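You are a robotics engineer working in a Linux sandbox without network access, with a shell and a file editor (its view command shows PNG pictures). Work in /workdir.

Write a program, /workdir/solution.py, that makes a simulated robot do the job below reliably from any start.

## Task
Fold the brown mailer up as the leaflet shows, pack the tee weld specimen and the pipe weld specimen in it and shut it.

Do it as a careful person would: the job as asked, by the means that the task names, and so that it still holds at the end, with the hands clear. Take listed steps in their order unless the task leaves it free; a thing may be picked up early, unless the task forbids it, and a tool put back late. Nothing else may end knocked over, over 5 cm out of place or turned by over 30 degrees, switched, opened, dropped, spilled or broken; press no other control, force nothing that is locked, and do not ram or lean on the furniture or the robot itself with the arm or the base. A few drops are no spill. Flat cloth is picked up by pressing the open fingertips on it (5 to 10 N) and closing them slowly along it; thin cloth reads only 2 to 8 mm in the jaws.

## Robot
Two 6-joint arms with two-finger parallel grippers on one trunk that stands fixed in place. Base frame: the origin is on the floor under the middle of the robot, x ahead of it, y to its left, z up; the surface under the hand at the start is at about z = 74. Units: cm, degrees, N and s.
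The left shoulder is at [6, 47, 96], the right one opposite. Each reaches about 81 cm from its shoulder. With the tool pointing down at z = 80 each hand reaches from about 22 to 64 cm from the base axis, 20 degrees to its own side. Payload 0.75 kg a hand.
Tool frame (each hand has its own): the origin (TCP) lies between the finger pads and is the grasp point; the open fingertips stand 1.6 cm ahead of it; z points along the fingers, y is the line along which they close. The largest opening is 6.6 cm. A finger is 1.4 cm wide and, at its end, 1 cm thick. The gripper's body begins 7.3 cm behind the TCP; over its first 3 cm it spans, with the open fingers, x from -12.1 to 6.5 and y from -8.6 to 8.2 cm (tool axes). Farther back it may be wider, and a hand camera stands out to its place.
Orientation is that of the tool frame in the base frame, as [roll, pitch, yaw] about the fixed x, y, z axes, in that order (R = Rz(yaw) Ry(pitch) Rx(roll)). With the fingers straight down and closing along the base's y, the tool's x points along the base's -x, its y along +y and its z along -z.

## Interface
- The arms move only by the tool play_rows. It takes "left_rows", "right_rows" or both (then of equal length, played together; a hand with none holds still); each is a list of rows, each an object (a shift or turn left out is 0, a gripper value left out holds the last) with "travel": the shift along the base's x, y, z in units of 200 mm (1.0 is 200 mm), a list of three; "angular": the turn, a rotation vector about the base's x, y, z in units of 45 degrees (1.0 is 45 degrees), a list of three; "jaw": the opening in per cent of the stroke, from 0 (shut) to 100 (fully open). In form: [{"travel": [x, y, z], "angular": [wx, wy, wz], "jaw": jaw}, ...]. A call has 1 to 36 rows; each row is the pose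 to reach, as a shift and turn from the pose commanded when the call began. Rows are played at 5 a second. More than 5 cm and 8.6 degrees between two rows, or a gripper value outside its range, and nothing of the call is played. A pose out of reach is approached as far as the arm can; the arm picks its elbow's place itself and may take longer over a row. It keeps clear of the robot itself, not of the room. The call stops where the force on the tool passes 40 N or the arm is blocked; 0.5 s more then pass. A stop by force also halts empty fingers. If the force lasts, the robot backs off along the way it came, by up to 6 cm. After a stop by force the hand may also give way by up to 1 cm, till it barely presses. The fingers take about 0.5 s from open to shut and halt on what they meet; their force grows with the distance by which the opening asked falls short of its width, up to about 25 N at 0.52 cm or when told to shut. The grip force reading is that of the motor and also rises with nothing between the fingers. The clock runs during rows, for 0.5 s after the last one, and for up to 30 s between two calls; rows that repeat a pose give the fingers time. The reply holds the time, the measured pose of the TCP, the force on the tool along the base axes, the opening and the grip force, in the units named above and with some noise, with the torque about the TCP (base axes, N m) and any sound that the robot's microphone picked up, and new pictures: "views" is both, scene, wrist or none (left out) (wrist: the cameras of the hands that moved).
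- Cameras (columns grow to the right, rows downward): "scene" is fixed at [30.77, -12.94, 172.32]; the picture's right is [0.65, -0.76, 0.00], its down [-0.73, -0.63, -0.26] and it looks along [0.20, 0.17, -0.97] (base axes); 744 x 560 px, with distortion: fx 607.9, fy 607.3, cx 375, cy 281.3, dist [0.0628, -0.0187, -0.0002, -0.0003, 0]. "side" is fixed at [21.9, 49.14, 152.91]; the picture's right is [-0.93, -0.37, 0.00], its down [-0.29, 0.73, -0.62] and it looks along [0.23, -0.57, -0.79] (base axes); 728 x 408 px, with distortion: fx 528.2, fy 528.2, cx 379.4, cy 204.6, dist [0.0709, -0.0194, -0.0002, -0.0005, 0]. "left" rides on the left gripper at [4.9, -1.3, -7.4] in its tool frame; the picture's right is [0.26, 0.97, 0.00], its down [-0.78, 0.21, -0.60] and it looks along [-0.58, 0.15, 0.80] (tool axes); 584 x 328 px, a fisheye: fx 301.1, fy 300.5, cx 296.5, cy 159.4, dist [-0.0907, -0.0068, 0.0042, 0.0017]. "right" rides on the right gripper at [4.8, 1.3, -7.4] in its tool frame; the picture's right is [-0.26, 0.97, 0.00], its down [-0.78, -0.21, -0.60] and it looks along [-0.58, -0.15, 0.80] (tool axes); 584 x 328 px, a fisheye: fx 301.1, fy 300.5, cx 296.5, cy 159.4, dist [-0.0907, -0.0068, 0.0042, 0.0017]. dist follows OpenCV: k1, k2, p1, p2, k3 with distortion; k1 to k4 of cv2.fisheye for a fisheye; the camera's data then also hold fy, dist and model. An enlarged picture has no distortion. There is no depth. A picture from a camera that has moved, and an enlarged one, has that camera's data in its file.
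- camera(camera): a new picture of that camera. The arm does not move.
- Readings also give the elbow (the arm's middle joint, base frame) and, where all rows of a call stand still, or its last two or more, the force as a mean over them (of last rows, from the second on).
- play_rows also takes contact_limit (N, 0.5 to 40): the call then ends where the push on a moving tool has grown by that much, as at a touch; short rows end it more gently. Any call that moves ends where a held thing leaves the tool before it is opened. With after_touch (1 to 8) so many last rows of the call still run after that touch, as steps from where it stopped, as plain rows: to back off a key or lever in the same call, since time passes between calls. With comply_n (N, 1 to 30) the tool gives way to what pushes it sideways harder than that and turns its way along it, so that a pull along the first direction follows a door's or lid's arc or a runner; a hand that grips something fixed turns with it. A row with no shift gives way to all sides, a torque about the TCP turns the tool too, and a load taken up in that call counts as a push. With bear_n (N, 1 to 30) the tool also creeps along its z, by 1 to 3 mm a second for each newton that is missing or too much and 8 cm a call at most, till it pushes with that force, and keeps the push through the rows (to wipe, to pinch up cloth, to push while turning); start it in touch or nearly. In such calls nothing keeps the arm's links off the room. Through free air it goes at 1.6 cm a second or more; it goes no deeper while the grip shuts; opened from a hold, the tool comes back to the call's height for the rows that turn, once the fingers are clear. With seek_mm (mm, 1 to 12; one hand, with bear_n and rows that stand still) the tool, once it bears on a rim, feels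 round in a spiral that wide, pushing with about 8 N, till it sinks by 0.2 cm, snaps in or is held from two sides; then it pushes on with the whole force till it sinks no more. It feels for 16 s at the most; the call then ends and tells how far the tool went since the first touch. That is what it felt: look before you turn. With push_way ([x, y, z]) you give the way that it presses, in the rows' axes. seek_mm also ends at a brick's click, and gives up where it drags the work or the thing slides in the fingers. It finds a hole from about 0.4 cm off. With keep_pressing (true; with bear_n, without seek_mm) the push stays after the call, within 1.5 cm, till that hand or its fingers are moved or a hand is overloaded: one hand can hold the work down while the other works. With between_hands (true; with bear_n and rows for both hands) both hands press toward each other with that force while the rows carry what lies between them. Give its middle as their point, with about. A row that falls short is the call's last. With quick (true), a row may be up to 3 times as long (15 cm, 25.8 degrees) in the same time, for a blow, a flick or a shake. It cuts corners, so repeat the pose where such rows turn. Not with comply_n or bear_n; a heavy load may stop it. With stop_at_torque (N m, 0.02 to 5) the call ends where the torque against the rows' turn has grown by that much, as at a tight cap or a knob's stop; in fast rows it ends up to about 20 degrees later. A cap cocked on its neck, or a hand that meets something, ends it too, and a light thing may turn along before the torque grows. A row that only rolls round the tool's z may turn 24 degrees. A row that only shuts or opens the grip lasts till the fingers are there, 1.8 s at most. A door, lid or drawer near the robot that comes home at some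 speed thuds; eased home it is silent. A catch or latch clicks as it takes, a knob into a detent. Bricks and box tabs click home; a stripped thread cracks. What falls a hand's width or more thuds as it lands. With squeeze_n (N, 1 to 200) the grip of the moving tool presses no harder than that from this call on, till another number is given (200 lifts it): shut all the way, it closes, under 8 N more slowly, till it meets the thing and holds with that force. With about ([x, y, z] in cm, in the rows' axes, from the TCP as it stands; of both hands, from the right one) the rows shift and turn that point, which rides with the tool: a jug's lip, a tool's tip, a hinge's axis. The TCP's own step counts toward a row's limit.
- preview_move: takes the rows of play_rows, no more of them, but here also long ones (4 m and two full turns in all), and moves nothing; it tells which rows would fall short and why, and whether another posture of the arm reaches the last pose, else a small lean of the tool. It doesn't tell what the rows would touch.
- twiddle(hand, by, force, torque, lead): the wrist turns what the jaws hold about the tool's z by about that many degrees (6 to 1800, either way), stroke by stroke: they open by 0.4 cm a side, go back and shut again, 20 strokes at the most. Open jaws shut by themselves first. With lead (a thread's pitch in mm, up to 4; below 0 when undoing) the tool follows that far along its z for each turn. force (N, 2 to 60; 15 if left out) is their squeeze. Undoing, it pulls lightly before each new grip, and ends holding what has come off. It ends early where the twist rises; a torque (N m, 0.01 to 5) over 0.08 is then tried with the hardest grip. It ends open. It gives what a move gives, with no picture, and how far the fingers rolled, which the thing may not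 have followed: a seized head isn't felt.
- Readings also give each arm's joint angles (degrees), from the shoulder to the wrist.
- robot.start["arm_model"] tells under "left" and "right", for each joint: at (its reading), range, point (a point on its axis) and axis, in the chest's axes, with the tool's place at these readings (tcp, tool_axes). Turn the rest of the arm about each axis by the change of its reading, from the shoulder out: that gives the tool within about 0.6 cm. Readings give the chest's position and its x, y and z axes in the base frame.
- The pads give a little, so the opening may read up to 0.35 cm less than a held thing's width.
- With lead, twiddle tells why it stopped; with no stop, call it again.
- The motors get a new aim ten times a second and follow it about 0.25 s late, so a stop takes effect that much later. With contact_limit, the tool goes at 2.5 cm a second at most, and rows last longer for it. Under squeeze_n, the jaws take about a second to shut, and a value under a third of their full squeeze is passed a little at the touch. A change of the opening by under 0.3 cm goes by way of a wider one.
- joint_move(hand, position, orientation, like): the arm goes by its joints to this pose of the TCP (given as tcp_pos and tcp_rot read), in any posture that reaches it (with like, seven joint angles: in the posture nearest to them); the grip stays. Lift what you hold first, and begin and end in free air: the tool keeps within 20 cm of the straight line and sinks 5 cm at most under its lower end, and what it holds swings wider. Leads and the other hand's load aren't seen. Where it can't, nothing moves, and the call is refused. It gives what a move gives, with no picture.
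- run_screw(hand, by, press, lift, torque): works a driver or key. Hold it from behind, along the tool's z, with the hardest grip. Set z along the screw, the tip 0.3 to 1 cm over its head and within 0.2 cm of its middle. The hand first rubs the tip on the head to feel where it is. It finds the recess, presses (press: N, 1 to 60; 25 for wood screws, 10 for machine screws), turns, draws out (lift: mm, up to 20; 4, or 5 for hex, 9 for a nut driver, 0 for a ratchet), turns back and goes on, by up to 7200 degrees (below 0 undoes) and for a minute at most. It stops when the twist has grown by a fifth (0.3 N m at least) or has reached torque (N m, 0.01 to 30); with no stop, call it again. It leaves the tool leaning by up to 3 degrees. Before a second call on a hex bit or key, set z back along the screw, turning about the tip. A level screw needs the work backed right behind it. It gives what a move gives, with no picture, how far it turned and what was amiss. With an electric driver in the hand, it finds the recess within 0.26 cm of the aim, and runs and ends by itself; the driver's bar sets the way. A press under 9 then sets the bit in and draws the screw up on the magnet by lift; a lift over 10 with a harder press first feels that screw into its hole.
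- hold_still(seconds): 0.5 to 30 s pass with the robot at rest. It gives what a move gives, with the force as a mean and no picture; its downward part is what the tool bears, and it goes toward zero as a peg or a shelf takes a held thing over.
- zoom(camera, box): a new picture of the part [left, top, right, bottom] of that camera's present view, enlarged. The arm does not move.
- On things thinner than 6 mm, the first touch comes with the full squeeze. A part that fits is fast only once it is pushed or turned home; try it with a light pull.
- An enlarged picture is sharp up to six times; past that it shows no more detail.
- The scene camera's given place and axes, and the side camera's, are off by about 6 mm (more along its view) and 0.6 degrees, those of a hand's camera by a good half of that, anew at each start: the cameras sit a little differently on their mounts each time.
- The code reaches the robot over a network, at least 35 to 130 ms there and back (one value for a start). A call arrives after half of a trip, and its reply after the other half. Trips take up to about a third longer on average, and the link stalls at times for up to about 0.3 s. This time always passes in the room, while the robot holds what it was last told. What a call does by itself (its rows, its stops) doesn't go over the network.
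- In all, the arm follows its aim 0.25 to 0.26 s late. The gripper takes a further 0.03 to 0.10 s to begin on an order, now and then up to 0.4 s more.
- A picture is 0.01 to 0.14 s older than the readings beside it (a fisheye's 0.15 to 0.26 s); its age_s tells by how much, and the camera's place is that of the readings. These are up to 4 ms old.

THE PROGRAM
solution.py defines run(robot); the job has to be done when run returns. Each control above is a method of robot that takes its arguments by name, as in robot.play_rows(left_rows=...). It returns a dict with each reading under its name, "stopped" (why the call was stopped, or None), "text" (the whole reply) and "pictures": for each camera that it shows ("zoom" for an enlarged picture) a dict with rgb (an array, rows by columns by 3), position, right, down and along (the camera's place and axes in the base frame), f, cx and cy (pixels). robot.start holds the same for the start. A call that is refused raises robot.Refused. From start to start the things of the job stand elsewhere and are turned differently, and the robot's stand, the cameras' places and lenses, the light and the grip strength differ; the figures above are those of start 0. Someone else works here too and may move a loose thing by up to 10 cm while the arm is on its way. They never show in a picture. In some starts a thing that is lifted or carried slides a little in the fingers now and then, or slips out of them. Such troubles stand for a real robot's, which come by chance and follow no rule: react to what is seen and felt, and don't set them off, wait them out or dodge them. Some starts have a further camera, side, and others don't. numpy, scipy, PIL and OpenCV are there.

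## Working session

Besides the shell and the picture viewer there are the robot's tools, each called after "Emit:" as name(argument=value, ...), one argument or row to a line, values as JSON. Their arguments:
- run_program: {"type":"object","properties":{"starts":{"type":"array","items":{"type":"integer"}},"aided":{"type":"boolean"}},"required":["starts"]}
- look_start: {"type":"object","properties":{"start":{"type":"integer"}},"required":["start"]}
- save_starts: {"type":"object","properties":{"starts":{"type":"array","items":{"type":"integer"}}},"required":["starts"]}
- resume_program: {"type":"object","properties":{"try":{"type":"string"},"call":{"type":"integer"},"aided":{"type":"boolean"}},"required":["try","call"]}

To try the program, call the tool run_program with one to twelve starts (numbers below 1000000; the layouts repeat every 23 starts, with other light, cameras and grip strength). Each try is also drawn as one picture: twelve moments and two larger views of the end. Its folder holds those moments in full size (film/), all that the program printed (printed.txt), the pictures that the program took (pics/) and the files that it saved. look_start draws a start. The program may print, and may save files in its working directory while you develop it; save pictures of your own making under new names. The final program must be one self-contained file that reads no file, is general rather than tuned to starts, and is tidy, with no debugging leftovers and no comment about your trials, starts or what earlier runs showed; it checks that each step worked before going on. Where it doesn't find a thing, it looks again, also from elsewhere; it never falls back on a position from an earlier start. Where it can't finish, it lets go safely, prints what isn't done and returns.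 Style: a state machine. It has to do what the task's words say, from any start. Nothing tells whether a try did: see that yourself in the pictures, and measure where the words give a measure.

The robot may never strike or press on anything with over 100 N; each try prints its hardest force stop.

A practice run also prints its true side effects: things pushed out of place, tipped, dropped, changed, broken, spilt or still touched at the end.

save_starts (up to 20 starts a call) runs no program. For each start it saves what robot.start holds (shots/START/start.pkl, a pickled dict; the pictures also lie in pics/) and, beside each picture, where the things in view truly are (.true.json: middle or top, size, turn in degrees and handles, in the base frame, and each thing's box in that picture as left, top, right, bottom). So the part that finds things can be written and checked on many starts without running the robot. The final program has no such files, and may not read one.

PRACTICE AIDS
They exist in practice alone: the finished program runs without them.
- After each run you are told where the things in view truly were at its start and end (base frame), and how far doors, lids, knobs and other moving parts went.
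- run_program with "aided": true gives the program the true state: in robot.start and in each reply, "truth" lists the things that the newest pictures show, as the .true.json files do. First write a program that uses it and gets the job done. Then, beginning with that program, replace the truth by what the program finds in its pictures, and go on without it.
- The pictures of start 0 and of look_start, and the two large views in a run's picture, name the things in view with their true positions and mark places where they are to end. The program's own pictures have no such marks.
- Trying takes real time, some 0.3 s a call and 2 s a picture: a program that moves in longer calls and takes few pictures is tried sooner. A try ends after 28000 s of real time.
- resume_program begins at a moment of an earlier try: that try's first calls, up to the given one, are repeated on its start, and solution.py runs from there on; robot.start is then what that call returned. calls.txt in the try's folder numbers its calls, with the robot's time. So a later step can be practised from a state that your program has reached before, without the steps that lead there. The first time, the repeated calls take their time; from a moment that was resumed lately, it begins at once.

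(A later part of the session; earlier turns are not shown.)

```bash
cd /workdir; wc -l src/*.py dev/over.py
```

```text
   291 src/arm.py
    66 src/cali.py
   184 src/fit.py
   448 src/folds.py
   224 src/geo.py
   205 src/hands.py
   129 src/items.py
   145 src/pack.py
    54 src/room.py
   140 src/see.py
   171 src/states.py
   182 dev/over.py
  2239 total
```

```bash
cd /workdir; cat src/folds.py
```

```text
# ---------------------------------------------------------------- folding

class Folds(Hands):
    """Card springs back to a little over half of its fold, so each crease is bent well past its final angle."""

    def sweep(self, arm, name, pose, to, speed=8):
        """Leads a hand along pose(angle) while a crease goes to an angle."""
        self.go(arm, *[pose(a) for a in span(self.box.angles[name], to)], speed=speed)
        self.box.angles[name] = to

    def check_grip(self, arm, what):
        if not 0.1 < arm.gap < 0.8:
            raise Trouble('the %s is not in the fingers' % what)

    # ------------------------------------------------------------ from flat to the first grip

    def drag_path(self, arm, stages, spots):
        """The stops of a hand that presses on the first of the spots which it can follow all the way."""
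        s = -arm.side if abs(wrap(self.box.yaw - SQUARE)) < 90 else arm.side
        for x, y in spots:
            points = [stage.world(s * x, y, 0) for stage in stages]
            for R in [tool(0, tilt, -55 * arm.side) for tilt in (0, 12, 24, 36, 45)]:
                stops = [(p, R, 0.0, arm.solve(p, R, HOME, 8)) for p in points]
                if all(q is not None and room_around(p, R, 0, np.empty((0, 3))) > 0.3 for p, _, _, q in stops):
                    if gaps(points, self.table.bare).max() < 1:
                        return stops
        raise Trouble('the %s hand cannot follow the mailer' % arm.name)

    def drag(self, goal, tried=0, give=0.7):
        """Slides the flat blank to a place with both hands pressing on it."""
        turn = np.clip(wrap(goal.yaw - self.box.yaw), -80, 80)
        goal = Box(goal.x, goal.y, self.box.yaw + turn, self.box.angles)
        stages = [self.box.toward(goal, f) for f in np.linspace(0, 1, 4 + int(abs(turn) / 8))]
        spots = np.roll([(14, 0), (11.3, 8), (10.5, 16.5), (11.3, -8)], -(tried // 4), 0)
        paths = {arm: self.drag_path(arm, stages, spots) for arm in self.arms.values()}
        self.move({arm: [(path[0][0] + 10 * Z, *path[0][1:3])] for arm, path in paths.items()})
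        self.press({arm: path[0][:3] for arm, path in paths.items()}, give=give)
        levels = {arm: arm.aim[0][2] + give * arm.softness(arm.aim_q) for arm in paths}
        self.move({arm: [(vec(*p[:2], levels[arm] - give * arm.softness(q)),) for p, _, _, q in path[1:]]
                   for arm, path in paths.items()}, speed=5, hold=3)
        self.box = goal
        self.rise(*paths, by=10)

    def peel_wing(self):
        """Raises the right wing: a finger presses on its edge and takes it along by friction."""
        arm, holder, now = self.right, self.left, max(self.box.angles['wingR'], 0)
        hold, R = self.facing(1, 135, 25, 45), self.facing(1, 90, 21, 72)
        hinge, out = self.at(1, WING_X, 16.7, 0), self.way(1, 0, 0)
        self.move({holder: [(self.at(1, -6, 16.7, 6), hold, 0)], arm: [(self.at(1, 15, 16.7, 6), R, 0)]})
        self.press({holder: (self.at(1, -6, 16.7, 0), hold, 0)})
        felt = self.press({arm: (hinge + (WING + 1.45) * out, R, 0.0)}, level=0, give=0.15)[arm]
        ground = np.clip(felt, -0.4, 0.3) + clearance(R, 0) - WING * sind(now)
        edge = hinge + (WING * cosd(now) - 0.5) * out
        self.move({arm: [(vec(*edge[:2], arm.aim[0][2]),)], holder: [(holder.aim[0] + 0.5 * out,)]}, speed=5)
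        self.creep(arm, 0.5 * Z, 6)
        self.creep(arm, 0.5 * Z, 6)
        for a in span(now + 8, 88, 15):
            reach = WING * cosd(a) + 1.0 - np.interp(a, (30, 75), (1.5, 0.2))
            self.go(arm, (hinge + reach * out + (WING * sind(min(a, 58 + now)) + ground) * Z,), speed=5)
        self.wait(4)
        self.go(arm, (self.at(1, 14, 16.7, 5),), (self.at(1, 14, 16.7, 9),), speed=8)
        self.rise(holder)
        self.box.angles['wingR'] = 46

    def wing_grip(self, back, wing, lead=0.0, play=0.0, out=0.0):
        """Fingers astride the right wing's edge; they are steeper than the wing by lead."""
        edge = self.on('wingR', 1, 13.15, 17.0, back=back, lid=0, wingR=wing)[0]
        R = self.box.R @ placements({'back': back, 'wingR': wing + lead})['wingR'][0]
        across = 2.1 * sind(lead) / cosd(lead)
        return edge + R @ vec(out - 2.1, 0, across / 2), R @ np.array([-Y, Z, -X]).T, across + 2 * play

    def lift_lid(self, most=88):
        """Lifts the lid by its wing, which starts the back wall's crease."""
        arm, holder = self.right, self.left
        hold, spot = self.facing(-1, 70, 35, 100), self.at(-1, 3, 1, 0)
        back, wing = max(self.box.angles['back'], 0), self.box.angles['wingR']
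        lead = max(54 - wing, 0)
        start = self.wing_grip(back, wing, lead, 1.2, 4.5)
        self.move({holder: [(spot + 8 * Z, hold, 0)], arm: [(start[0] + 5 * Z, *start[1:]), start]})
        self.press({holder: (spot, hold, 0)})
        self.settle(arm)
        self.go(arm, self.wing_grip(back, wing, lead, 1.2), self.wing_grip(back, wing, lead, 0.3), speed=5)
        self.go(arm, *[self.wing_grip(back, wing + a, lead - a, 0.3) for a in span(0, lead)],
                self.wing_grip(back, wing + lead), speed=2, hold=2, squeeze_n=12)
        self.sweep(arm, 'back', lambda a: self.wing_grip(a, np.interp(a, (back + 8, 70), (wing + lead, -16))), most, 10)
        self.wait(8)
        self.sweep(arm, 'back', lambda a: self.wing_grip(a, -3), 54, 12)
        self.box.angles.update(back=46, wingR=3)
        self.go(arm, self.wing_grip(53, -3, 0, 1.3), self.wing_grip(53, -3, 0, 1.3, 6), speed=12, squeeze_n=200)
        self.rise(holder, by=8)

    def front_grip(self, wall, floor=0.0, lead=0.0, play=0.0, out=0.0):
        """Fingers astride the front wall's edge. Wall and floor are slopes; the fingers are steeper by lead."""
        hinge = vec(4.6, HALF_Y - 2 * HALF_Y * cosd(floor), 2 * HALF_Y * sind(floor) + 0.4)
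        edge = hinge + WALL * vec(0, -cosd(wall), sind(wall))
        up, normal = vec(0, -cosd(wall + lead), sind(wall + lead)), vec(0, sind(wall + lead), cosd(wall + lead))
        along = -up * cosd(8) - X * sind(8)
        across = 3.3 * sind(lead) / cosd(lead)
        return (self.box.world(edge + (out - 3.3) * up + across / 2 * normal),
                self.box.R @ np.array([np.cross(along, normal), -normal, along]).T, min(across + 2 * play, OPEN))

    def raise_front(self, place, most=110):
        """Presses the raised lid down, which tips the front wall into the air, and bends that wall in the other hand."""
        arm, holder, back = self.right, self.left, self.box.angles['back']
        R = self.facing(-1, 0, 22, 135)

        def on_lid(angle, off=0.0):
            point, normal = self.on('lid', -1, 4.0, HALF_Y + 10.0, back=angle, lid=0)
            return against(point - off * normal, -normal, R)

        self.go(holder, (on_lid(back)[0] + 5 * Z, R, 0), on_lid(back, 1.5))
        self.go(holder, *[on_lid(a) for a in span(back, 2)], speed=6)
        floor = back - 4
        wall = floor + max(self.box.angles['front'], 0)
        lead = max(72 - wall, 0)
        self.go(arm, self.front_grip(wall, floor, lead, 3, 12), self.front_grip(wall, floor, lead, 3, 5))
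        self.settle(arm)
        self.go(arm, self.front_grip(wall, floor, lead, 3), self.front_grip(wall, floor, lead, 0.2), speed=6)
        self.go(arm, *[self.front_grip(wall + a, floor, lead - a) for a in span(0, lead, 5)], speed=4, hold=2)
        self.go(holder, (holder.aim[0] + 14 * Z,), self.look_pose(-1))
        self.go(arm, *[self.front_grip(np.interp(f, (0, floor), (85, wall + lead)), f) for f in span(floor, 0, 5)], speed=10)
        self.box = self.box.toward(place, 1).bent({'front': 85})
        self.go(arm, self.front_grip(85), speed=6)
        self.sweep(arm, 'front', self.front_grip, most, 10)
        self.wait(5)
        self.go(arm, *[self.front_grip(a) for a in span(most, 80)], self.front_grip(60, 0, 20, 3), speed=10, hold=2)
        self.box.angles['front'] = 60
        self.rise(arm, by=8)

    # ------------------------------------------------------------ front and back walls

    def nearer(self):
        """The side whose hand is nearer to the mailer."""
        return 1 if self.box.y < 2.5 else -1

    def hold_down(self, s, spot, R, jaw, give):
        self.go(self.hand(s), (spot + 12 * Z, R, jaw))
        self.press({self.hand(s): (spot, R, jaw)}, give=give)

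    def level_floor(self):
        """Presses on a side flap to set down a mailer that rests tipped toward its lid."""
        s = self.nearer()
        self.hold_down(s, self.at(s, 17.5, -1, 0), self.facing(s, 0, 18, 180), 0.0, 0.3)
        self.box.angles['floor'] = 0.0
        self.rise(self.hand(s), by=12)

    def set_front(self, most=158):
        s = self.nearer()
        arm, holder, R = self.hand(s), self.hand(-s), self.facing(s, 105, 20, 172)

        def pose(front, off=0.0):
            point, normal = self.on('front', s, 2.4, -HALF_Y - np.interp(front, (90, 125), (4.9, 4.4)), front=front)
            if front < 90:
                point, normal = point - self.way(0, cosd(front), 0), self.way(0, -1, 0)
            return against(point + off * normal, normal, R)

        self.hold_down(-s, self.at(-s, 4.7, 3.2, 0), self.facing(-s, 0, 20, 165), 0.0, 0.7)
        start = pose(self.box.angles['front'], 1.3)
        self.go(arm, (start[0] + self.way(3 * s, 0, 9), R, 0), start)
        self.sweep(arm, 'front', pose, 132)
        self.sweep(arm, 'front', pose, most, 0.8)
        self.go(arm, (arm.aim[0] - 0.3 * Z,), speed=1)
        self.wait(15)
        self.sweep(arm, 'front', pose, 70, 12)
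        self.box.angles.update(front=87, fearR=-8, fearL=-8)
        self.move({arm: [(arm.aim[0] + self.way(3 * s, 0, 9),)], holder: [(holder.aim[0] + 10 * Z,)]}, speed=8)

    def set_back(self, most=158):
        s = self.nearer()
        arm = self.hand(s)

        def pose(back, r=16.8, off=0.0):
            R = self.facing(s, 190, 58, np.interp(r, (12, 16.8), (216, np.interp(back, (45, 100), (178, 195)))))
            point, normal = self.on('back', s, 6.2, HALF_Y + r, back=back)
            return against(point + off * normal, normal, R)

        self.hold_down(-s, self.at(-s, 17.8, 0, 0), self.facing(-s, 0, 18, 180), OPEN, 1.1)
        start = pose(self.box.angles['back'], off=2.5)
        self.go(arm, (self.at(s, 20, -4, 16), start[1], 0), (start[0] + self.way(8 * s, 0, 0),), start)
        self.sweep(arm, 'back', pose, 128)
        self.go(arm, *[pose(128, r) for r in span(16.8, 4.9, 1)], speed=8)
        self.sweep(arm, 'back', partial(pose, r=4.9), most, 2)
        for _ in range(2):
            self.go(arm, (arm.aim[0] - self.way(0, 0.25, 0.7),), speed=2)
        self.wait(16)
        self.sweep(arm, 'back', partial(pose, r=4.5), 89, 10)
        self.box.angles.update(back=86, bearR=-8, bearL=-8)
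        self.go(arm, (arm.aim[0] + self.way(11 * s, 2, 2),), (self.at(s, 21, 0, 10),))
        self.rise(self.hand(-s), by=12)

    def wall_grip(self, s, x, lean, jaw=0.0, height=3.0, roll=0.0):
        """Fingers astride the front wall; roll tips the mailer about the floor's edge on this hand's side."""
        point = self.on('front', s, x, -HALF_Y - 2.2, front=90 - (min(lean, 5) if jaw else lean))[0] + (height - 2.2) * Z
        edge, turn = self.at(s, HALF_X, 0, 0), rot(self.way(0, 1, 0), s * roll)
        R = self.leaning(lean, self.facing(s, 1.6 * max(lean - 4, 0), 15, 180))
        return edge + turn @ (point - edge), turn @ R, jaw

    def hold_wall(self, s, x):
        """Grips the front wall from above, at x toward the hand's own side."""
        arm, grip = self.hand(s), partial(self.wall_grip, s, x)
        self.go(arm, grip(25, 4, 14), grip(17, 4, 7.5))
        self.settle(arm)
        self.go(arm, grip(9, 4, 4.5), grip(4, 2), grip(4, 0.6), speed=6)
        self.go(arm, grip(4), speed=2, hold=3)
        self.check_grip(arm, 'front wall')
        self.box.angles['front'] = 86

    def leave_wall(self, s, x):
        grip = partial(self.wall_grip, s, x)
        self.go(self.hand(s), grip(4, 2.5), grip(10, 4, 4.5), grip(17, 4, 7.5), grip(25, 4, 14), speed=10)

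    def slide(self, goal):
        """Takes the mailer by its front wall and slides it to a place."""
        s, start, path = 1 if self.box.y < goal.y else -1, self.box, []
        self.hold_wall(s, 2.0)
        for share in span(0, 1, 0.25):
            self.box = start.toward(goal, share)
            path.append(self.wall_grip(s, 2.0, 4))
        self.go(self.hand(s), *path, speed=5, hold=2)
        self.leave_wall(s, 2.0)

    # ------------------------------------------------------------ ears and sides

    def fold_ear(self, s, name, most=156):
        arm, wall, way = (self.hand(s), 'front', -1) if name[0] == 'f' else (self.hand(s), 'back', 1)
        first, last = (vec(150, 56, 180), vec(168, 60, 180)) if way < 0 else (vec(150, 56, 188), vec(159, 60, 165))

        def pose(ear, off=0.0):
            R = self.facing(s, *first + (last - first) * np.clip(ear / 90, 0, 1))
            radius = np.interp(ear, (0, 90, 120), (4.1, 3.1, 2.8))
            point, normal = self.on(name, s, EAR_X + radius, way * (HALF_Y + 2.3), **{name: ear, wall: 86})
            return against(point + off * normal, normal, R)

        start = pose(self.box.angles[name], 1.4)
        self.go(arm, (start[0] + self.way(8 * s, 0, 5), start[1], 0), (start[0] + self.way(5 * s, 0, 1),), start)
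        self.sweep(arm, name, pose, most)
        self.wait(7)
        self.sweep(arm, name, pose, 75, 10)
        self.box.angles[name] = 86
        self.go(arm, (self.at(s, 20, 0, 8),))

    def back_stop(self, s, off=0.0):
        """Fingers behind the back wall."""
        point, normal = self.on('back', s, 7.3, HALF_Y + 4.1)
        return against(point + off * normal, normal, self.facing(s, 188, 65, 207))

    def straighten_back(self, s):
        """Pushes the back wall upright from behind."""
        arm, start = self.hand(s), self.back_stop(s, 1.0)
        self.travel({arm: (start[0] + self.way(7 * s, 0, 1), start[1], 0)})
        self.go(arm, start)
        self.box.angles['back'] = 95
        self.go(arm, self.back_stop(s), speed=4, hold=8)
        self.box.angles['back'] = 87
        self.go(arm, self.back_stop(s, 0.8), (start[0] + self.way(8 * s, 0, 1),), speed=12)

    def under_side(self, s, angle):
        """Fingers under the side flap, which stands at an angle."""
        outer, top, inner = sided(s, 'outer', 'top', 'inner')
        tilt = np.interp(angle, (20, 90), (55, 24))
        R = self.facing(s, np.interp(tilt, (24, 35, 45, 55), (265, 220, 175, 160)), tilt, 180)
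        point, normal = self.on(inner, s, np.interp(angle, (35, 90), (20.1, 19.1)), -2, **{outer: angle, top: 0, inner: 0})
        return against(point + 1.5 * sind(max(35 - angle, 0)) * normal, normal, R)

    def over_side(self, s, angle, wall=90.0):
        """One finger on the inner wall, which has been rolled over by an angle, and the other outside the outer wall."""
        outer, top, inner = sided(s, 'outer', 'top', 'inner')
        tilt = np.interp(angle, (0, 90, 165), (24, 14, 0))
        R = self.leaning(np.interp(angle, (0, 60), (0, 8)), self.facing(s, np.interp(angle, (0, 30), (265, 270)), tilt, 180))
        along = np.interp(angle, (0, 60, 135, 148, 160, 180), (19.1, 19.0, 20.5, 20.8, 21.3, 20.5))
        point, normal = self.on(inner, s, along, -2, **{outer: wall, top: angle / 2, inner: angle / 2})
        n = np.abs(normal @ R)
        finger = point + normal * (0.7 * n[0] + 0.5 * n[1] + CARD / 2)
        out = R[:, 1] * np.sign(R[:, 1] @ self.way(s, 0, 0))
        room = HALF_X + WALL * cosd(wall) + np.interp(angle, (75, 120, 160, 180), (1.6, 0.5, 0.4, 0.1)) - s * self.box.local(finger)[0]
        jaw = np.clip(room / cosd(tilt) - 0.5, 0, OPEN * min(angle / 50, 1))
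        return finger + out * (0.5 + jaw / 2), R, jaw

    def raise_side(self, s):
        """Stands a side flap up. If it lies on the table, the hand on the front wall tips the mailer to let a finger under."""
        arm, holder, outer = self.hand(s), self.hand(-s), sided(s, 'outer')[0]
        flat = self.box.angles[outer] < 22
        now = 14 if flat else self.box.angles[outer] - 8
        start = self.under_side(s, now)
        self.travel({arm: (start[0] + self.way(4 * s, 0, 0.3), start[1], 0)})
        if flat:
            self.go(holder, *[self.wall_grip(-s, 5.5, 4, roll=a) for a in (5, 10)], speed=8)
        self.go(arm, start, speed=8)
        if flat:
            self.go(holder, *[self.wall_grip(-s, 5.5, 4, roll=a) for a in (5, 0)], speed=6)
        self.box.angles[outer] = now
        self.sweep(arm, outer, partial(self.under_side, s), 90)

    def lower_side(self, s):
        arm, outer = self.hand(s), sided(s, 'outer')[0]
        self.sweep(arm, outer, partial(self.under_side, s), 36, 14)
        self.box.angles[outer] = 43
        self.go(arm, (arm.aim[0] + self.way(4 * s, 0, 0),))

    def catch_side(self, s):
        """Stands up a side that has been rolled over before and has sprung back; returns how far it is rolled."""
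        arm, (outer, top, inner) = self.hand(s), sided(s, 'outer', 'top', 'inner')

        def pose(angle):
            R = self.facing(s, np.interp(angle, (55, 90), (236, 262)), np.interp(angle, (55, 90), (28, 22)), 180)
            out = R[:, 1] * np.sign(R[:, 1] @ self.way(s, 0, 0))
            point, normal = self.on(outer, s, HALF_X + 5.1, -2, **{outer: angle})
            return point + 0.7 * normal - out * (OPEN / 2 + 0.5), R, OPEN

        start = pose(self.box.angles[outer])
        self.travel({arm: (start[0] + self.way(6 * s, 0, 0.5), *start[1:])})
        self.go(arm, start, speed=8)
        self.sweep(arm, outer, pose, 91, 6)
        return self.box.angles[top] + self.box.angles[inner] + 10

    def roll_side(self, s, now=0.0):
        """Rolls the inner wall over the ears."""
        self.go(self.hand(-s), self.wall_grip(-s, 5.5, 1), speed=6)
        for a, b in ((now, max(now, 148)), (max(now, 148), 160), (160, 168), (168, 180)):
            self.go(self.hand(s), *[self.over_side(s, c) for c in span(a, b, 4)], speed=6)
        self.box.angles.update(zip(sided(s, 'top', 'inner', 'fear', 'bear'), (95, 85, 90, 90)))

    def straddle_side(self, s):
        """Sets the fingers astride a side that stays rolled by itself."""
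        arm, (tip, R, jaw) = self.hand(s), self.over_side(s, 180)
        self.go(self.hand(-s), self.wall_grip(-s, 5.5, 1), speed=6)
        self.travel({arm: (tip - 8 * R[:, 2], R, 3.0)})
        self.settle(arm)
        self.go(arm, (tip,), (tip, R, jaw), speed=6)

    def press_side(self, s, clicks):
        """Pinches the rolled side and presses it down until its tab clicks into the floor's slot."""
        arm = self.hand(s)
        low = arm.aim[0]
        for up, squeeze in ((0, 8), (1.0, 10), (1.5, 13)):
            self.go(arm, (low + up * Z, None, 0), speed=4, hold=2, squeeze_n=6)
            self.go(arm, (None, None, 0), hold=4, squeeze_n=200)
            self.go(arm, (low + (up / 2 - 1.2) * Z,), speed=2, hold=2, squeeze_n=squeeze)
            if self.clicks > clicks:
                break
        self.go(arm, (None, None, 2.5), (arm.aim[0] - 8 * arm.aim[1][:, 2],), speed=8, squeeze_n=200)
        self.travel({arm: self.look_pose(s)})

    # ------------------------------------------------------------ wings, tuck flap and lid

    def lid_grip(self, s, jaw=0.0, up=0.0, x=3.0):
        """Fingers astride the upright lid, from above."""
        return self.on('lid', s, x, 18.6 + up)[0], self.leaning(3 + up, self.facing(s, 0, 8 + 2 * up, 180)), jaw

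    def fold_wing(self, s, most=176):
        arm, holder, name, grip = self.hand(s), self.hand(-s), sided(s, 'wing')[0], partial(self.lid_grip, -s)

        def pose(wing, off=0.0):
            R = self.facing(s, 150, 62, np.interp(wing, (0, 90), (188, 162)))
            point, normal = self.on(name, s, WING_X + np.interp(wing, (0, 90, 120), (4.3, 3.4, 3.1)), 17.0, **{name: wing})
            return against(point + off * normal, normal, R)

        self.travel({holder: grip(OPEN, 3.5, 19)})
        self.go(holder, grip(OPEN, 3.5), speed=12)
        self.settle(holder)
        self.go(holder, grip(OPEN, 0.5), speed=8)
        self.box.angles['lid'] = 93 - self.box.angles['back']
        self.go(holder, grip(0.8), speed=6)
        self.go(holder, grip(), speed=2, hold=3)
        self.check_grip(holder, 'lid')
        start = pose(self.box.angles[name], 1.4)
        self.travel({arm: (start[0] + self.way(5 * s, 0, 0), start[1], 0)})
        self.go(arm, start)
        self.sweep(arm, name, pose, most)
        self.wait(7)
        self.sweep(arm, name, pose, 80, 10)
        self.box.angles[name] = 92
        self.go(arm, (self.at(s, 20, 0, 14),))
        self.go(holder, grip(5), grip(5, 3.5), grip(5, 3.5, 19), speed=12)
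        self.box.angles['lid'] = 3

    def tuck_grip(self, lid, tuck, jaw=0.0, up=0.0):
        """Fingers astride the tuck flap, from its free end."""
        point = self.on('tuck', 1, 0.0, 22.7, lid=lid, tuck=tuck)[0]
        R = self.leaning(self.box.angles['back'] - 90 + lid + tuck, self.facing(1, 180, 23, 180))
        return point - up * R[:, 2], R, jaw

    def fold_tuck(self, most=88):
        arm, grip, lid, now = self.right, self.tuck_grip, self.box.angles['lid'], self.box.angles['tuck']
        self.travel({self.left: self.park_pose(self.left), arm: grip(lid, now, 5, 6)})
        self.settle(arm)
        self.go(arm, grip(lid, now, 5), grip(lid, now, 0.8), speed=8)
        self.go(arm, grip(lid, now), speed=2, hold=3)
        self.check_grip(arm, 'tuck flap')
        self.box.angles['back'] += 2
        self.sweep(arm, 'tuck', lambda a: grip(lid + np.interp(a - now, (0, 10, 60), (0, 5, 3)), a), most, 7)
        self.wait(7)
        rest = 0.58 * most
        self.sweep(arm, 'tuck', partial(grip, lid), rest, 10)
        self.go(arm, grip(lid, rest, 3), grip(lid, rest, 3, 6), speed=10)
        self.box.angles['back'] -= 2

    def on_tuck(self, lid, tuck, off=0.0, spare=OPEN):
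        """One finger on the tuck flap; the other is clear of the lid by spare."""
        R = self.leaning(max(lid + tuck / 2 - 90, 20), self.facing(1, 180, np.interp(lid, (0, 30), (22, 10)), 180))
        across = R[:, 1] * np.sign(R[:, 1] @ self.way(0, 1, 0))
        point, normal = self.on('tuck', 1, -4.0, 21.0 + np.interp(lid + tuck, (50, 100, 125), (4.3, 4.0, 3.5)), lid=lid, tuck=tuck)
        n = np.abs(normal @ R)
        inner = point + normal * (0.7 * n[0] + 0.5 * n[1] + off) + 0.5 * across
        point, normal = self.on('lid', 1, -4.0, 18.0, lid=lid)
        jaw = ((point - inner) @ normal + 0.7 * abs(normal @ R[:, 0])) / (across @ normal) + spare
        jaw = min(jaw, np.interp(lid, (6, 22), (0, OPEN)))
        return inner + across * jaw / 2, R, jaw

    def on_lid(self, lid, lean, jaw):
        """The rear finger on the lid."""
        R = self.leaning(lean, self.facing(1, 180, np.interp(lean, (0, 30), (16, 10)), 180))
        across = R[:, 1] * np.sign(R[:, 1] @ self.way(0, 1, 0))
        point, normal = self.on('lid', 1, -4.0, 17.8, lid=lid)
        return point + normal * 0.7 * abs(normal @ R[:, 0]) - across * jaw / 2, R, jaw

    def shut_lid(self):
        """Pinches the tuck flap in behind the front wall and presses the lid home, the other hand backing the mailer."""
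        arm, holder, on_tuck, on_lid = self.right, self.left, self.on_tuck, self.on_lid
        lid, tuck = self.box.angles['lid'], self.box.angles['tuck']
        start, stop = on_tuck(lid, tuck, 2.0), self.back_stop(-1, 1.0)
        self.travel({holder: (stop[0] + self.way(-7, 0, 1), stop[1], 0), arm: (start[0] + 2.5 * Z, *start[1:])})
        self.move({holder: [stop], arm: [start]}, speed=8)
        self.settle(holder, arm)
        self.box.angles['back'] = 90
        self.move({holder: [self.back_stop(-1, -0.2)], arm: [on_tuck(lid, tuck)]}, speed=4)
        stages = [(lid, tuck, OPEN, 0)] + [stage for stage in TUCKING if stage[1] > tuck + 5 and (stage[0] > lid - 8 or stage[1] > 100)]
        for a, b in zip(stages, stages[1:]):
            poses = [(on_tuck(c[0], c[1], 0, c[2]), c[3]) for c in np.linspace(a, b, 3)[1:]]
            self.go(arm, *[(tip + push * self.way(0.5, 1, -0.4), R, jaw) for (tip, R, jaw), push in poses], speed=6)
        for stage in PRESSING:
            self.go(arm, on_lid(*stage), speed=6)
        self.box.angles.update(lid=90, tuck=90)
        self.wait(15)
        self.go(arm, on_lid(94, 16, OPEN), on_lid(94, 16, 3.0), speed=4, hold=4)
        self.go(arm, on_lid(94, 16, 4.5), speed=4)
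        self.go(arm, (arm.aim[0] + 1.5 * Z,), speed=2)
        self.move({arm: [(arm.aim[0] + 2 * Z,), (arm.aim[0] + 8 * Z,)],
                   holder: [self.back_stop(-1, 1.0), (self.at(-1, 18, 8, 8),)]}, speed=8)


# lid, tuck flap, the rear finger's room over the lid, and how far the hand leads against the card's spring
TUCKING = ((8, 55, OPEN, 0), (15, 70, OPEN, 0), (24, 85, OPEN, 0.2), (35, 98, 3, 0.6), (43, 108, 1.0, 1.0),
           (47, 114, -0.25, 0.8), (51, 119, -0.3, 0.4), (60, 119, -0.3, 0.3), (68, 117, -0.3, 0.3))
# lid, the fingers' lean and their opening
PRESSING = ((72, 22, 4.0), (77, 3, 4.2), (82, 3, OPEN), (92, 6, OPEN), (101, 8, OPEN))
```

```bash
cd /workdir; cat src/states.py src/hands.py
```

```text
# ---------------------------------------------------------------- the state machine

State = namedtuple('State', 'name reached act loose back tries place')
SIDE = {1: 'right', -1: 'left'}


class Job(Packing):

    def __init__(self, robot):
        super().__init__(robot)
        self.tries, self.to_do, self.clicked = Counter(), [], set()
        self.troubled = False                       # whether the last attempt was cut short

    def angle(self, name):
        return self.box.angles[name]

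    def upright(self, wall):
        """A wall that leans out lifts its ears against the rolled sides, so it gets a second fold first."""
        return self.angle(wall) > (84.5 if self.tries['folding the %s wall' % wall] < 2 else 75) and not self.angle('floor')

    def rolled(self, s):
        outer, top, inner = (self.angle(name) for name in sided(s, 'outer', 'top', 'inner'))
        return outer > 80 and top + inner > 160

    def locked(self, s):
        return self.rolled(s) and (s in self.clicked or self.tries['locking the %s side' % SIDE[s]] > 3)

    def in_the_way(self):
        """The specimens that lie where the work is done, or almost out of reach."""
        used = self.table.in_use(self.box)
        return [name for name, item in self.items.items() if gaps([item.place], used)[0] < 5
                or gaps([item.place], [arm.points[1] for arm in self.arms.values()])[0] > 55]

    def survey(self):
        for arm in self.arms.values():
            self.go(arm, self.park_pose(arm))
        view = colours(View(self.picture('scene')))
        view.position, view.axes = self.scene.position, self.scene.axes
        self.find_items(SPECIMENS)
        self.table = Table(view, self.box)

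    def clear(self):
        self.stow(self.in_the_way()[0])

    def fold_ears(self, s):
        self.hold_wall(-s, -2.6)
        for name in sided(s, 'fear', 'bear'):
            if self.angle(name) < 76:
                self.fold_ear(s, name)
        self.leave_wall(-s, -2.6)

    def start_side(self, s):
        self.hold_wall(-s, 5.5)
        self.raise_side(s)
        self.lower_side(s)
        self.leave_wall(-s, 5.5)

    def lock_side(self, s):
        self.hold_wall(-s, 5.5)
        if not self.rolled(-s) or self.rolled(s) or self.angle('back') < 85:
            self.straighten_back(s)
        clicks = self.clicks
        if self.rolled(s):
            self.straddle_side(s)
        elif sum(self.angle(name) for name in sided(s, 'top', 'inner')) > 50:
            self.roll_side(s, self.catch_side(s))
        else:
            self.raise_side(s)
            self.roll_side(s)
        self.press_side(s, clicks)
        if self.clicks > clicks:
            self.clicked.add(s)
        self.leave_wall(-s, 5.5)

    def states(self):
        """Each state: its goal, what is done to reach it, the creases that this moves, and the state to go back to."""
        angle, done = self.angle, []

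        def add(name, reached, act, loose=None, back=None, tries=3, place=None):
            done.append(State(name, reached, act, loose, back or name, tries, place))

        add('calibrating', lambda: self.scene is not None, self.calibrate)
        add('finding the specimens', lambda: self.table is not None, self.survey)
        add('making room', lambda: not self.in_the_way(), self.clear, tries=6)
        add('squaring the blank', lambda: angle('back') > 15 or self.box.near(self.table.flat, 1.5, 2.5, 5),
            lambda: self.drag(self.table.flat, self.tries['squaring the blank']), [], tries=10)
        add('raising a wing', lambda: angle('wingR') > 35 or angle('back') > 33, self.peel_wing, ['wingR'],
            'making room', 6)
        add('lifting the lid', lambda: angle('back') > 33, self.lift_lid, ['back', 'wingR'], 'making room', 4)
        add('setting the floor down', lambda: not angle('floor'), self.level_floor, ['floor'], tries=5)
        add('raising the front wall', lambda: angle('front') > 45 and not angle('floor'),
            lambda: self.raise_front(self.table.work), ['floor', 'front', 'back'], 'lifting the lid', 4)
        for wall, act in (('front', self.set_front), ('back', self.set_back)):
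            add('folding the %s wall' % wall, partial(self.upright, wall), act, ['floor', wall], 'setting the floor down', 4, 'work')
        for s, side in SIDE.items():
            ears = sided(s, 'fear', 'bear')
            add('folding the %s ears' % side, lambda ears=ears: min(map(angle, ears)) >= 76, partial(self.fold_ears, s),
                ears, tries=4, place='work')
        add('raising the left side', lambda: angle('outerL') > 28, partial(self.start_side, -1), ['outerL'], place='work')
        for s, side in SIDE.items():
            add('locking the %s side' % side, partial(self.locked, s), partial(self.lock_side, s),
                sided(s, 'outer', 'inner'), tries=5, place='work')
        for name in SPECIMENS:
            add('packing the %s specimen' % name, partial(self.in_box, name), partial(self.pack, name), [], tries=6,
                place='middle')
        for s, side in SIDE.items():
            wing = sided(s, 'wing')
            add('folding the %s wing' % side, lambda wing=wing: angle(wing[0]) > 80, partial(self.fold_wing, s), wing,
                place='middle')
        add('folding the tuck flap', lambda: angle('tuck') > 33, self.fold_tuck, ['tuck'], place='middle')
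        add('shutting the lid', lambda: angle('lid') + angle('back') > 170, self.shut_lid, ['lid', 'tuck'], tries=5,
            place='middle')
        return done

    def attempt(self, state):
        """Acts once and then looks at what has come of it."""
        before, self.troubled = copy.deepcopy(self.box), False
        try:
            state.act()
        except (Trouble, self.robot.Refused):
            self.troubled = True
            self.withdraw()
        if state.loose is not None or (self.troubled and self.box):
            self.look(state.loose or [], self.alternatives(before))
        for s in (1, -1):
            if self.box and self.rolled(s):
                self.firm.update(sided(s, 'outer', 'fear', 'bear'))
        if state.name.startswith('packing') and not state.reached():
            name = state.name.split()[2]
            if name not in self.look_inside(self.right):
                self.find_items([name])
        elif self.troubled and self.table and self.angle('back') < 33:
            self.find_items(SPECIMENS)

    def alternatives(self, before):
        """What the mailer may be like if the last step has not gone as expected."""
        halfway = {name: (self.angle(name) + before.angles[name]) / 2 for name in CREASES}
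        return [before.toward(self.box, f).bent(angles) for f in (0, 0.25, 0.5, 0.75, 1)
                for angles in (before.angles, halfway, self.box.angles)]

    def work(self):
        """Runs the states in turn."""
        states = self.states()
        names, tries, i = [state.name for state in states], self.tries, 0
        while i < len(states):
            state = states[i]
            self.to_do = names[i:]
            if state.reached():
                i += 1
                continue
            place = state.place and getattr(self.table, state.place)
            play = (1.5, 2, 3) if self.troubled else (2.8, 3, 6.5)
            if place and self.angle('lid') < 15 and not self.box.near(place, *play) and tries['sliding'] < 10:
                state = State('sliding', None, partial(self.slide, place), [], state.name, 10, None)
            tries[state.name] += 1
            if tries[state.name] > state.tries:
                raise Trouble('it did not work in %d tries' % state.tries)
            self.attempt(state)
            if not (state.reached and state.reached()):
                i = names.index(state.back)


def run(robot):
    job = Job(robot)
    try:
        job.work()
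    except (Trouble, robot.Refused) as trouble:
        job.withdraw()
        print('Stopped: %s. Not done: %s.' % (trouble, ', '.join(job.to_do)))


# ---------------------------------------------------------------- moving about the mailer and looking at it

CALIBRATION = ((0, 0, 0, 27), (-45, 10, -50, 24), (-80, 25, -90, 22), (-165, 15, -70, 24), (-110, 0, 0, 22),
               (70, 15, -70, 24), (0, 35, -90, 22), (0, 20, -10, 20), (20, 0, 0, 18), (-30, 40, -120, 20))
PARKING = ((30, 38, 92), (26, 16, 104), (38, 52, 102))
LOOKOUTS = (((22, -4.5, 19), (160, 25, 160)), ((20, 0, 22), (172, 25, 172)))
SQUARE = -90.0


class Hands(Body):
    """Places and azimuths are given in the box frame for the right side; s = -1 mirrors them."""

    def __init__(self, robot):
        super().__init__(robot)
        self.box = None                             # the mailer as last seen, or as expected since
        self.scene = None                           # the scene camera, once it has been set against the arms
        self.table = None
        self.firm = {'floor', 'topR', 'innerR', 'topL', 'innerL'}

    def hand(self, s):
        return self.right if s > 0 else self.left

    def at(self, s, x, y, z):
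        return self.box.world(s * x, y, z)

    def way(self, x, y, z):
        return self.box.R @ vec(x, y, z)

    def facing(self, s, spin, tilt=0.0, toward=0.0):
        return self.box.R @ (tool(spin, tilt, toward) if s > 0 else tool(180 - spin, tilt, 180 - toward))

    def leaning(self, lean, R):
        """Tool axes turned about the long creases, the fingers toward the lid's side."""
        return rot(self.way(1, 0, 0), lean) @ R

    def on(self, name, s, x, y, **angles):
        """A point of a panel, given on the flat blank, and the normal of the panel's outer face."""
        R, t = placements({**self.box.angles, **angles})[name]
        return self.box.world(R @ vec(s * x, y, 0) + t), -self.box.R @ R[:, 2]

    def park_pose(self, arm, which=0):
        return vec(*PARKING[which]) * (1, arm.side, 1), tool(0), OPEN

    def look_pose(self, s, which=0):
        (x, y, z), (spin, tilt, toward) = LOOKOUTS[which]
        frame = Box(np.clip(self.box.x, 34, 42), np.clip(self.box.y, -5, 5), SQUARE)
        R = tool(spin, tilt, toward) if s > 0 else tool(180 - spin, tilt, 180 - toward)
        return frame.world(s * x, y, z), frame.R @ R, OPEN

    # ------------------------------------------------------------ free air

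    def obstacles(self, arm):
        card, other = card_points(self.box), self.hand(arm.side)
        return np.r_[card[card[:, 2] > TABLE + 1], gripper_points(*other.aim, other.jaw)]

    def route(self, arm, goal):
        """Stops through free air to a pose: straight if there is room, else by a detour on the hand's own side."""
        s, points, (tip, R), found = -arm.side, self.obstacles(arm), arm.aim, []
        goal = tuple(old if new is None else new for new, old in zip((*goal, None, None), (tip, R, arm.jaw)))
        detours = [[]]

        def room(stop):
            """An upper arm that leans far back could meet what stands behind the robot."""
            return min(room_around(*stop[:3], points), (stop[3][1] + 22) / 3)

        for aside in (self.at(s, 24, -4, 14), self.at(s, 31, -2, 16), self.at(s, 36, 6, 18)):
            back, over = (tip - 8 * R[:, 2],), (goal[0] - 8 * goal[1][:, 2], goal[1])
            detours += [[(aside,)], [(aside, goal[1])], [(aside,), (aside, goal[1])], [back, (aside, goal[1]), over],
                        [back, (aside,), (aside, goal[1]), over]]
        for detour in detours:
            try:
                stops = self.plan({arm: detour + [goal]})[arm]
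            except Trouble:
                continue
            found.append((min(map(room, stops)), stops))
            if found[-1][0] >= min(1.8, room((tip, R, arm.jaw, arm.aim_q)), room(stops[-1])) - 0.3:
                break
        if not found:
            raise Trouble('the %s hand cannot reach %s' % (arm.name, np.round(goal[0], 1)))
        return max(found, key=lambda way: way[0])[1]

    def travel(self, goals, **options):
        """goals: arm -> pose."""
        self.follow({arm: self.route(arm, goal) for arm, goal in goals.items()}, **options)

    def rise(self, *arms, by=4.0):
        self.move({arm: [(arm.aim[0] + by * Z,)] for arm in arms}, speed=8)

    def withdraw(self):
        """Lets go of whatever the fingers hold and draws both hands back, the one that steadies the mailer last."""
        for arm in sorted(self.arms.values(), key=lambda arm: arm not in self.moved):
            tip, R = arm.aim
            jaw = min(max(arm.gap, arm.jaw) + 2.0, OPEN)
            for back in (-8 * R[:, 2] + 2 * Z, 7 * Z, -4 * R[:, 2], 3 * Z):
                try:
                    self.go(arm, (tip + 0.5 * Z, R, jaw), (tip + back,), speed=6, squeeze_n=200)
                    break
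                except (Trouble, self.robot.Refused):
                    continue

    def press(self, spots, level=CARD, give=0.6):
        """Sets hands down on the card or the table until their arms give way by so much. spots: arm -> (point, R, jaw).

        Returns how much higher than expected each hand has come to rest.
        """
        def pose(arm, height):
            point, R, jaw = spots[arm]
            return point + 1.3 * min(height, 0) * R[:, 2] * (1, 1, 0) + (level + clearance(R, jaw) + height) * Z, R, jaw

        self.move({arm: [pose(arm, 3), pose(arm, 0.8)] for arm in spots})
        self.settle(*spots)
        soft = {arm: arm.softness(arm.aim_q) for arm in spots}
        self.move({arm: [pose(arm, -soft[arm] * max(give + 0.1, 0.5))] for arm in spots}, speed=2.5, hold=1)
        felt = {arm: arm.pose()[0][2] - pose(arm, 0)[0][2] for arm in spots}
        if max(felt.values()) > 0.8:
            raise Trouble('something lies under the fingers')
        light = {arm: [pose(arm, max(felt[arm], -0.7) - soft[arm] * give - 0.05)] for arm in spots
                 if arm.error()[2] < soft[arm] * give - 0.1}
        if light:
            self.move(light, speed=2.5, hold=1)
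        return felt

    # ------------------------------------------------------------ looking

    def overhead(self, middle, radius):
        """An enlarged picture from the scene camera."""
        camera = self.scene or View(self.robot.start['pictures']['scene'])
        half = min(radius * camera.f[0] / np.linalg.norm(middle - camera.position), camera.h / 2)
        column, row = np.clip(camera.project(middle), half / 2, (camera.w - half / 2, camera.h - half / 2))
        corners = np.clip([column - half, row - half, column + half, row + half], 0, (camera.w, camera.h) * 2)
        view = colours(View(self.robot.zoom(camera='scene', box=corners.astype(int).tolist())['pictures']['zoom']))
        view.position, view.axes = camera.position, camera.axes
        return view

    def find_mailer(self):
        for which in range(len(PARKING)):
            for arm in self.arms.values():
                self.jump(arm, *self.park_pose(arm, which)[:2])
            box, share = find_blank(colours(View(self.picture('scene'))))
            if share > 0.4:
                return box
        raise Trouble('the flat mailer was not found')

    def shoot(self, arm, box):
        """Pictures of the flat blank from one hand in many postures."""
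        shots, s = [], arm.side
        for spin, tilt, toward, height in CALIBRATION:
            R = tool(spin * s, tilt, toward * s)
            sight = R @ unit((-0.58, 0.15 * s, 0.8))
            tip = box.origin + vec(3, 4 * s, 0) - sight * height / max(-sight[2], 0.6) - R @ vec(4.9, 0, -9)
            tip[0], tip[2] = np.clip(tip[0], 28, 42), max(tip[2], TABLE + 8)
            while arm.solve(tip, R, HOME, 5) is None and tip[1] * s < 40:
                tip[1] += 2 * s
            self.go(arm, (tip, R))
            self.wait(0.7)
            shots.append(Shot(arm, self.picture(arm.name)))
        self.go(arm, self.park_pose(arm))
        shots = [shot for shot in shots if shot.measure(box)]
        if len(shots) < 6:
            raise Trouble('the %s hand saw too little of the mailer' % arm.name)
        return shots

    def calibrate(self):
        """Finds the errors of both arms and of the scene camera, with the flat blank as the target."""
        box = self.find_mailer()
        for arm in self.arms.values():
            self.go(arm, self.park_pose(arm))
        before = self.overhead(box.world(0, 6, 0), 32)
        register(before, box)
        shots = self.shoot(self.left, box) + self.shoot(self.right, box)
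        view = self.overhead(box.world(0, 6, 0), 32)
        view.position, view.axes = before.position, before.axes
        if not see_box([view], [box], (), CREASES)[0].near(box, 0.4, 0.4, 1.0):
            raise Trouble('the mailer has been moved')
        box = fit_arms([self.left, self.right], box, shots)
        if register(view, box) < 0.5:
            raise Trouble('the scene camera does not show the mailer clearly')
        self.box, self.scene = box, View(self.robot.start['pictures']['scene'])
        self.scene.position, self.scene.axes = view.position, view.axes

    def look(self, loose=(), others=()):
        """Finds the mailer anew. loose: the creases that have been worked on; others: what else it may be like."""
        found = []
        for which in range(len(LOOKOUTS)):
            with suppress(Trouble):
                self.travel({self.hand(s): self.look_pose(s, which) for s in (1, -1)})
            self.wait(0.7)
            for arm in self.arms.values():
                if np.linalg.norm(arm.error()) > 0.8:
                    self.recover(arm)
            views = [Shot(arm, self.picture(arm.name)).view for arm in self.arms.values()]
            views.append(self.overhead(self.box.world(0, 3, 4), 32))
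            firm = {name for name in self.firm if name.replace('top', 'inner') not in loose}
            for doubtful in (loose, [name for name in CREASES if name not in firm and 'top' not in name]):
                found.append(see_box(views, [self.box, *others], doubtful, firm))
                box, share = max(found, key=lambda sight: sight[1])
                if share > 0.48:
                    break
            if share > 0.48:
                break
        if share < 0.35:
            raise Trouble('the mailer is not seen clearly')
        self.box = box if box.angles['floor'] > 5 else box.bent({'floor': 0.0})
```

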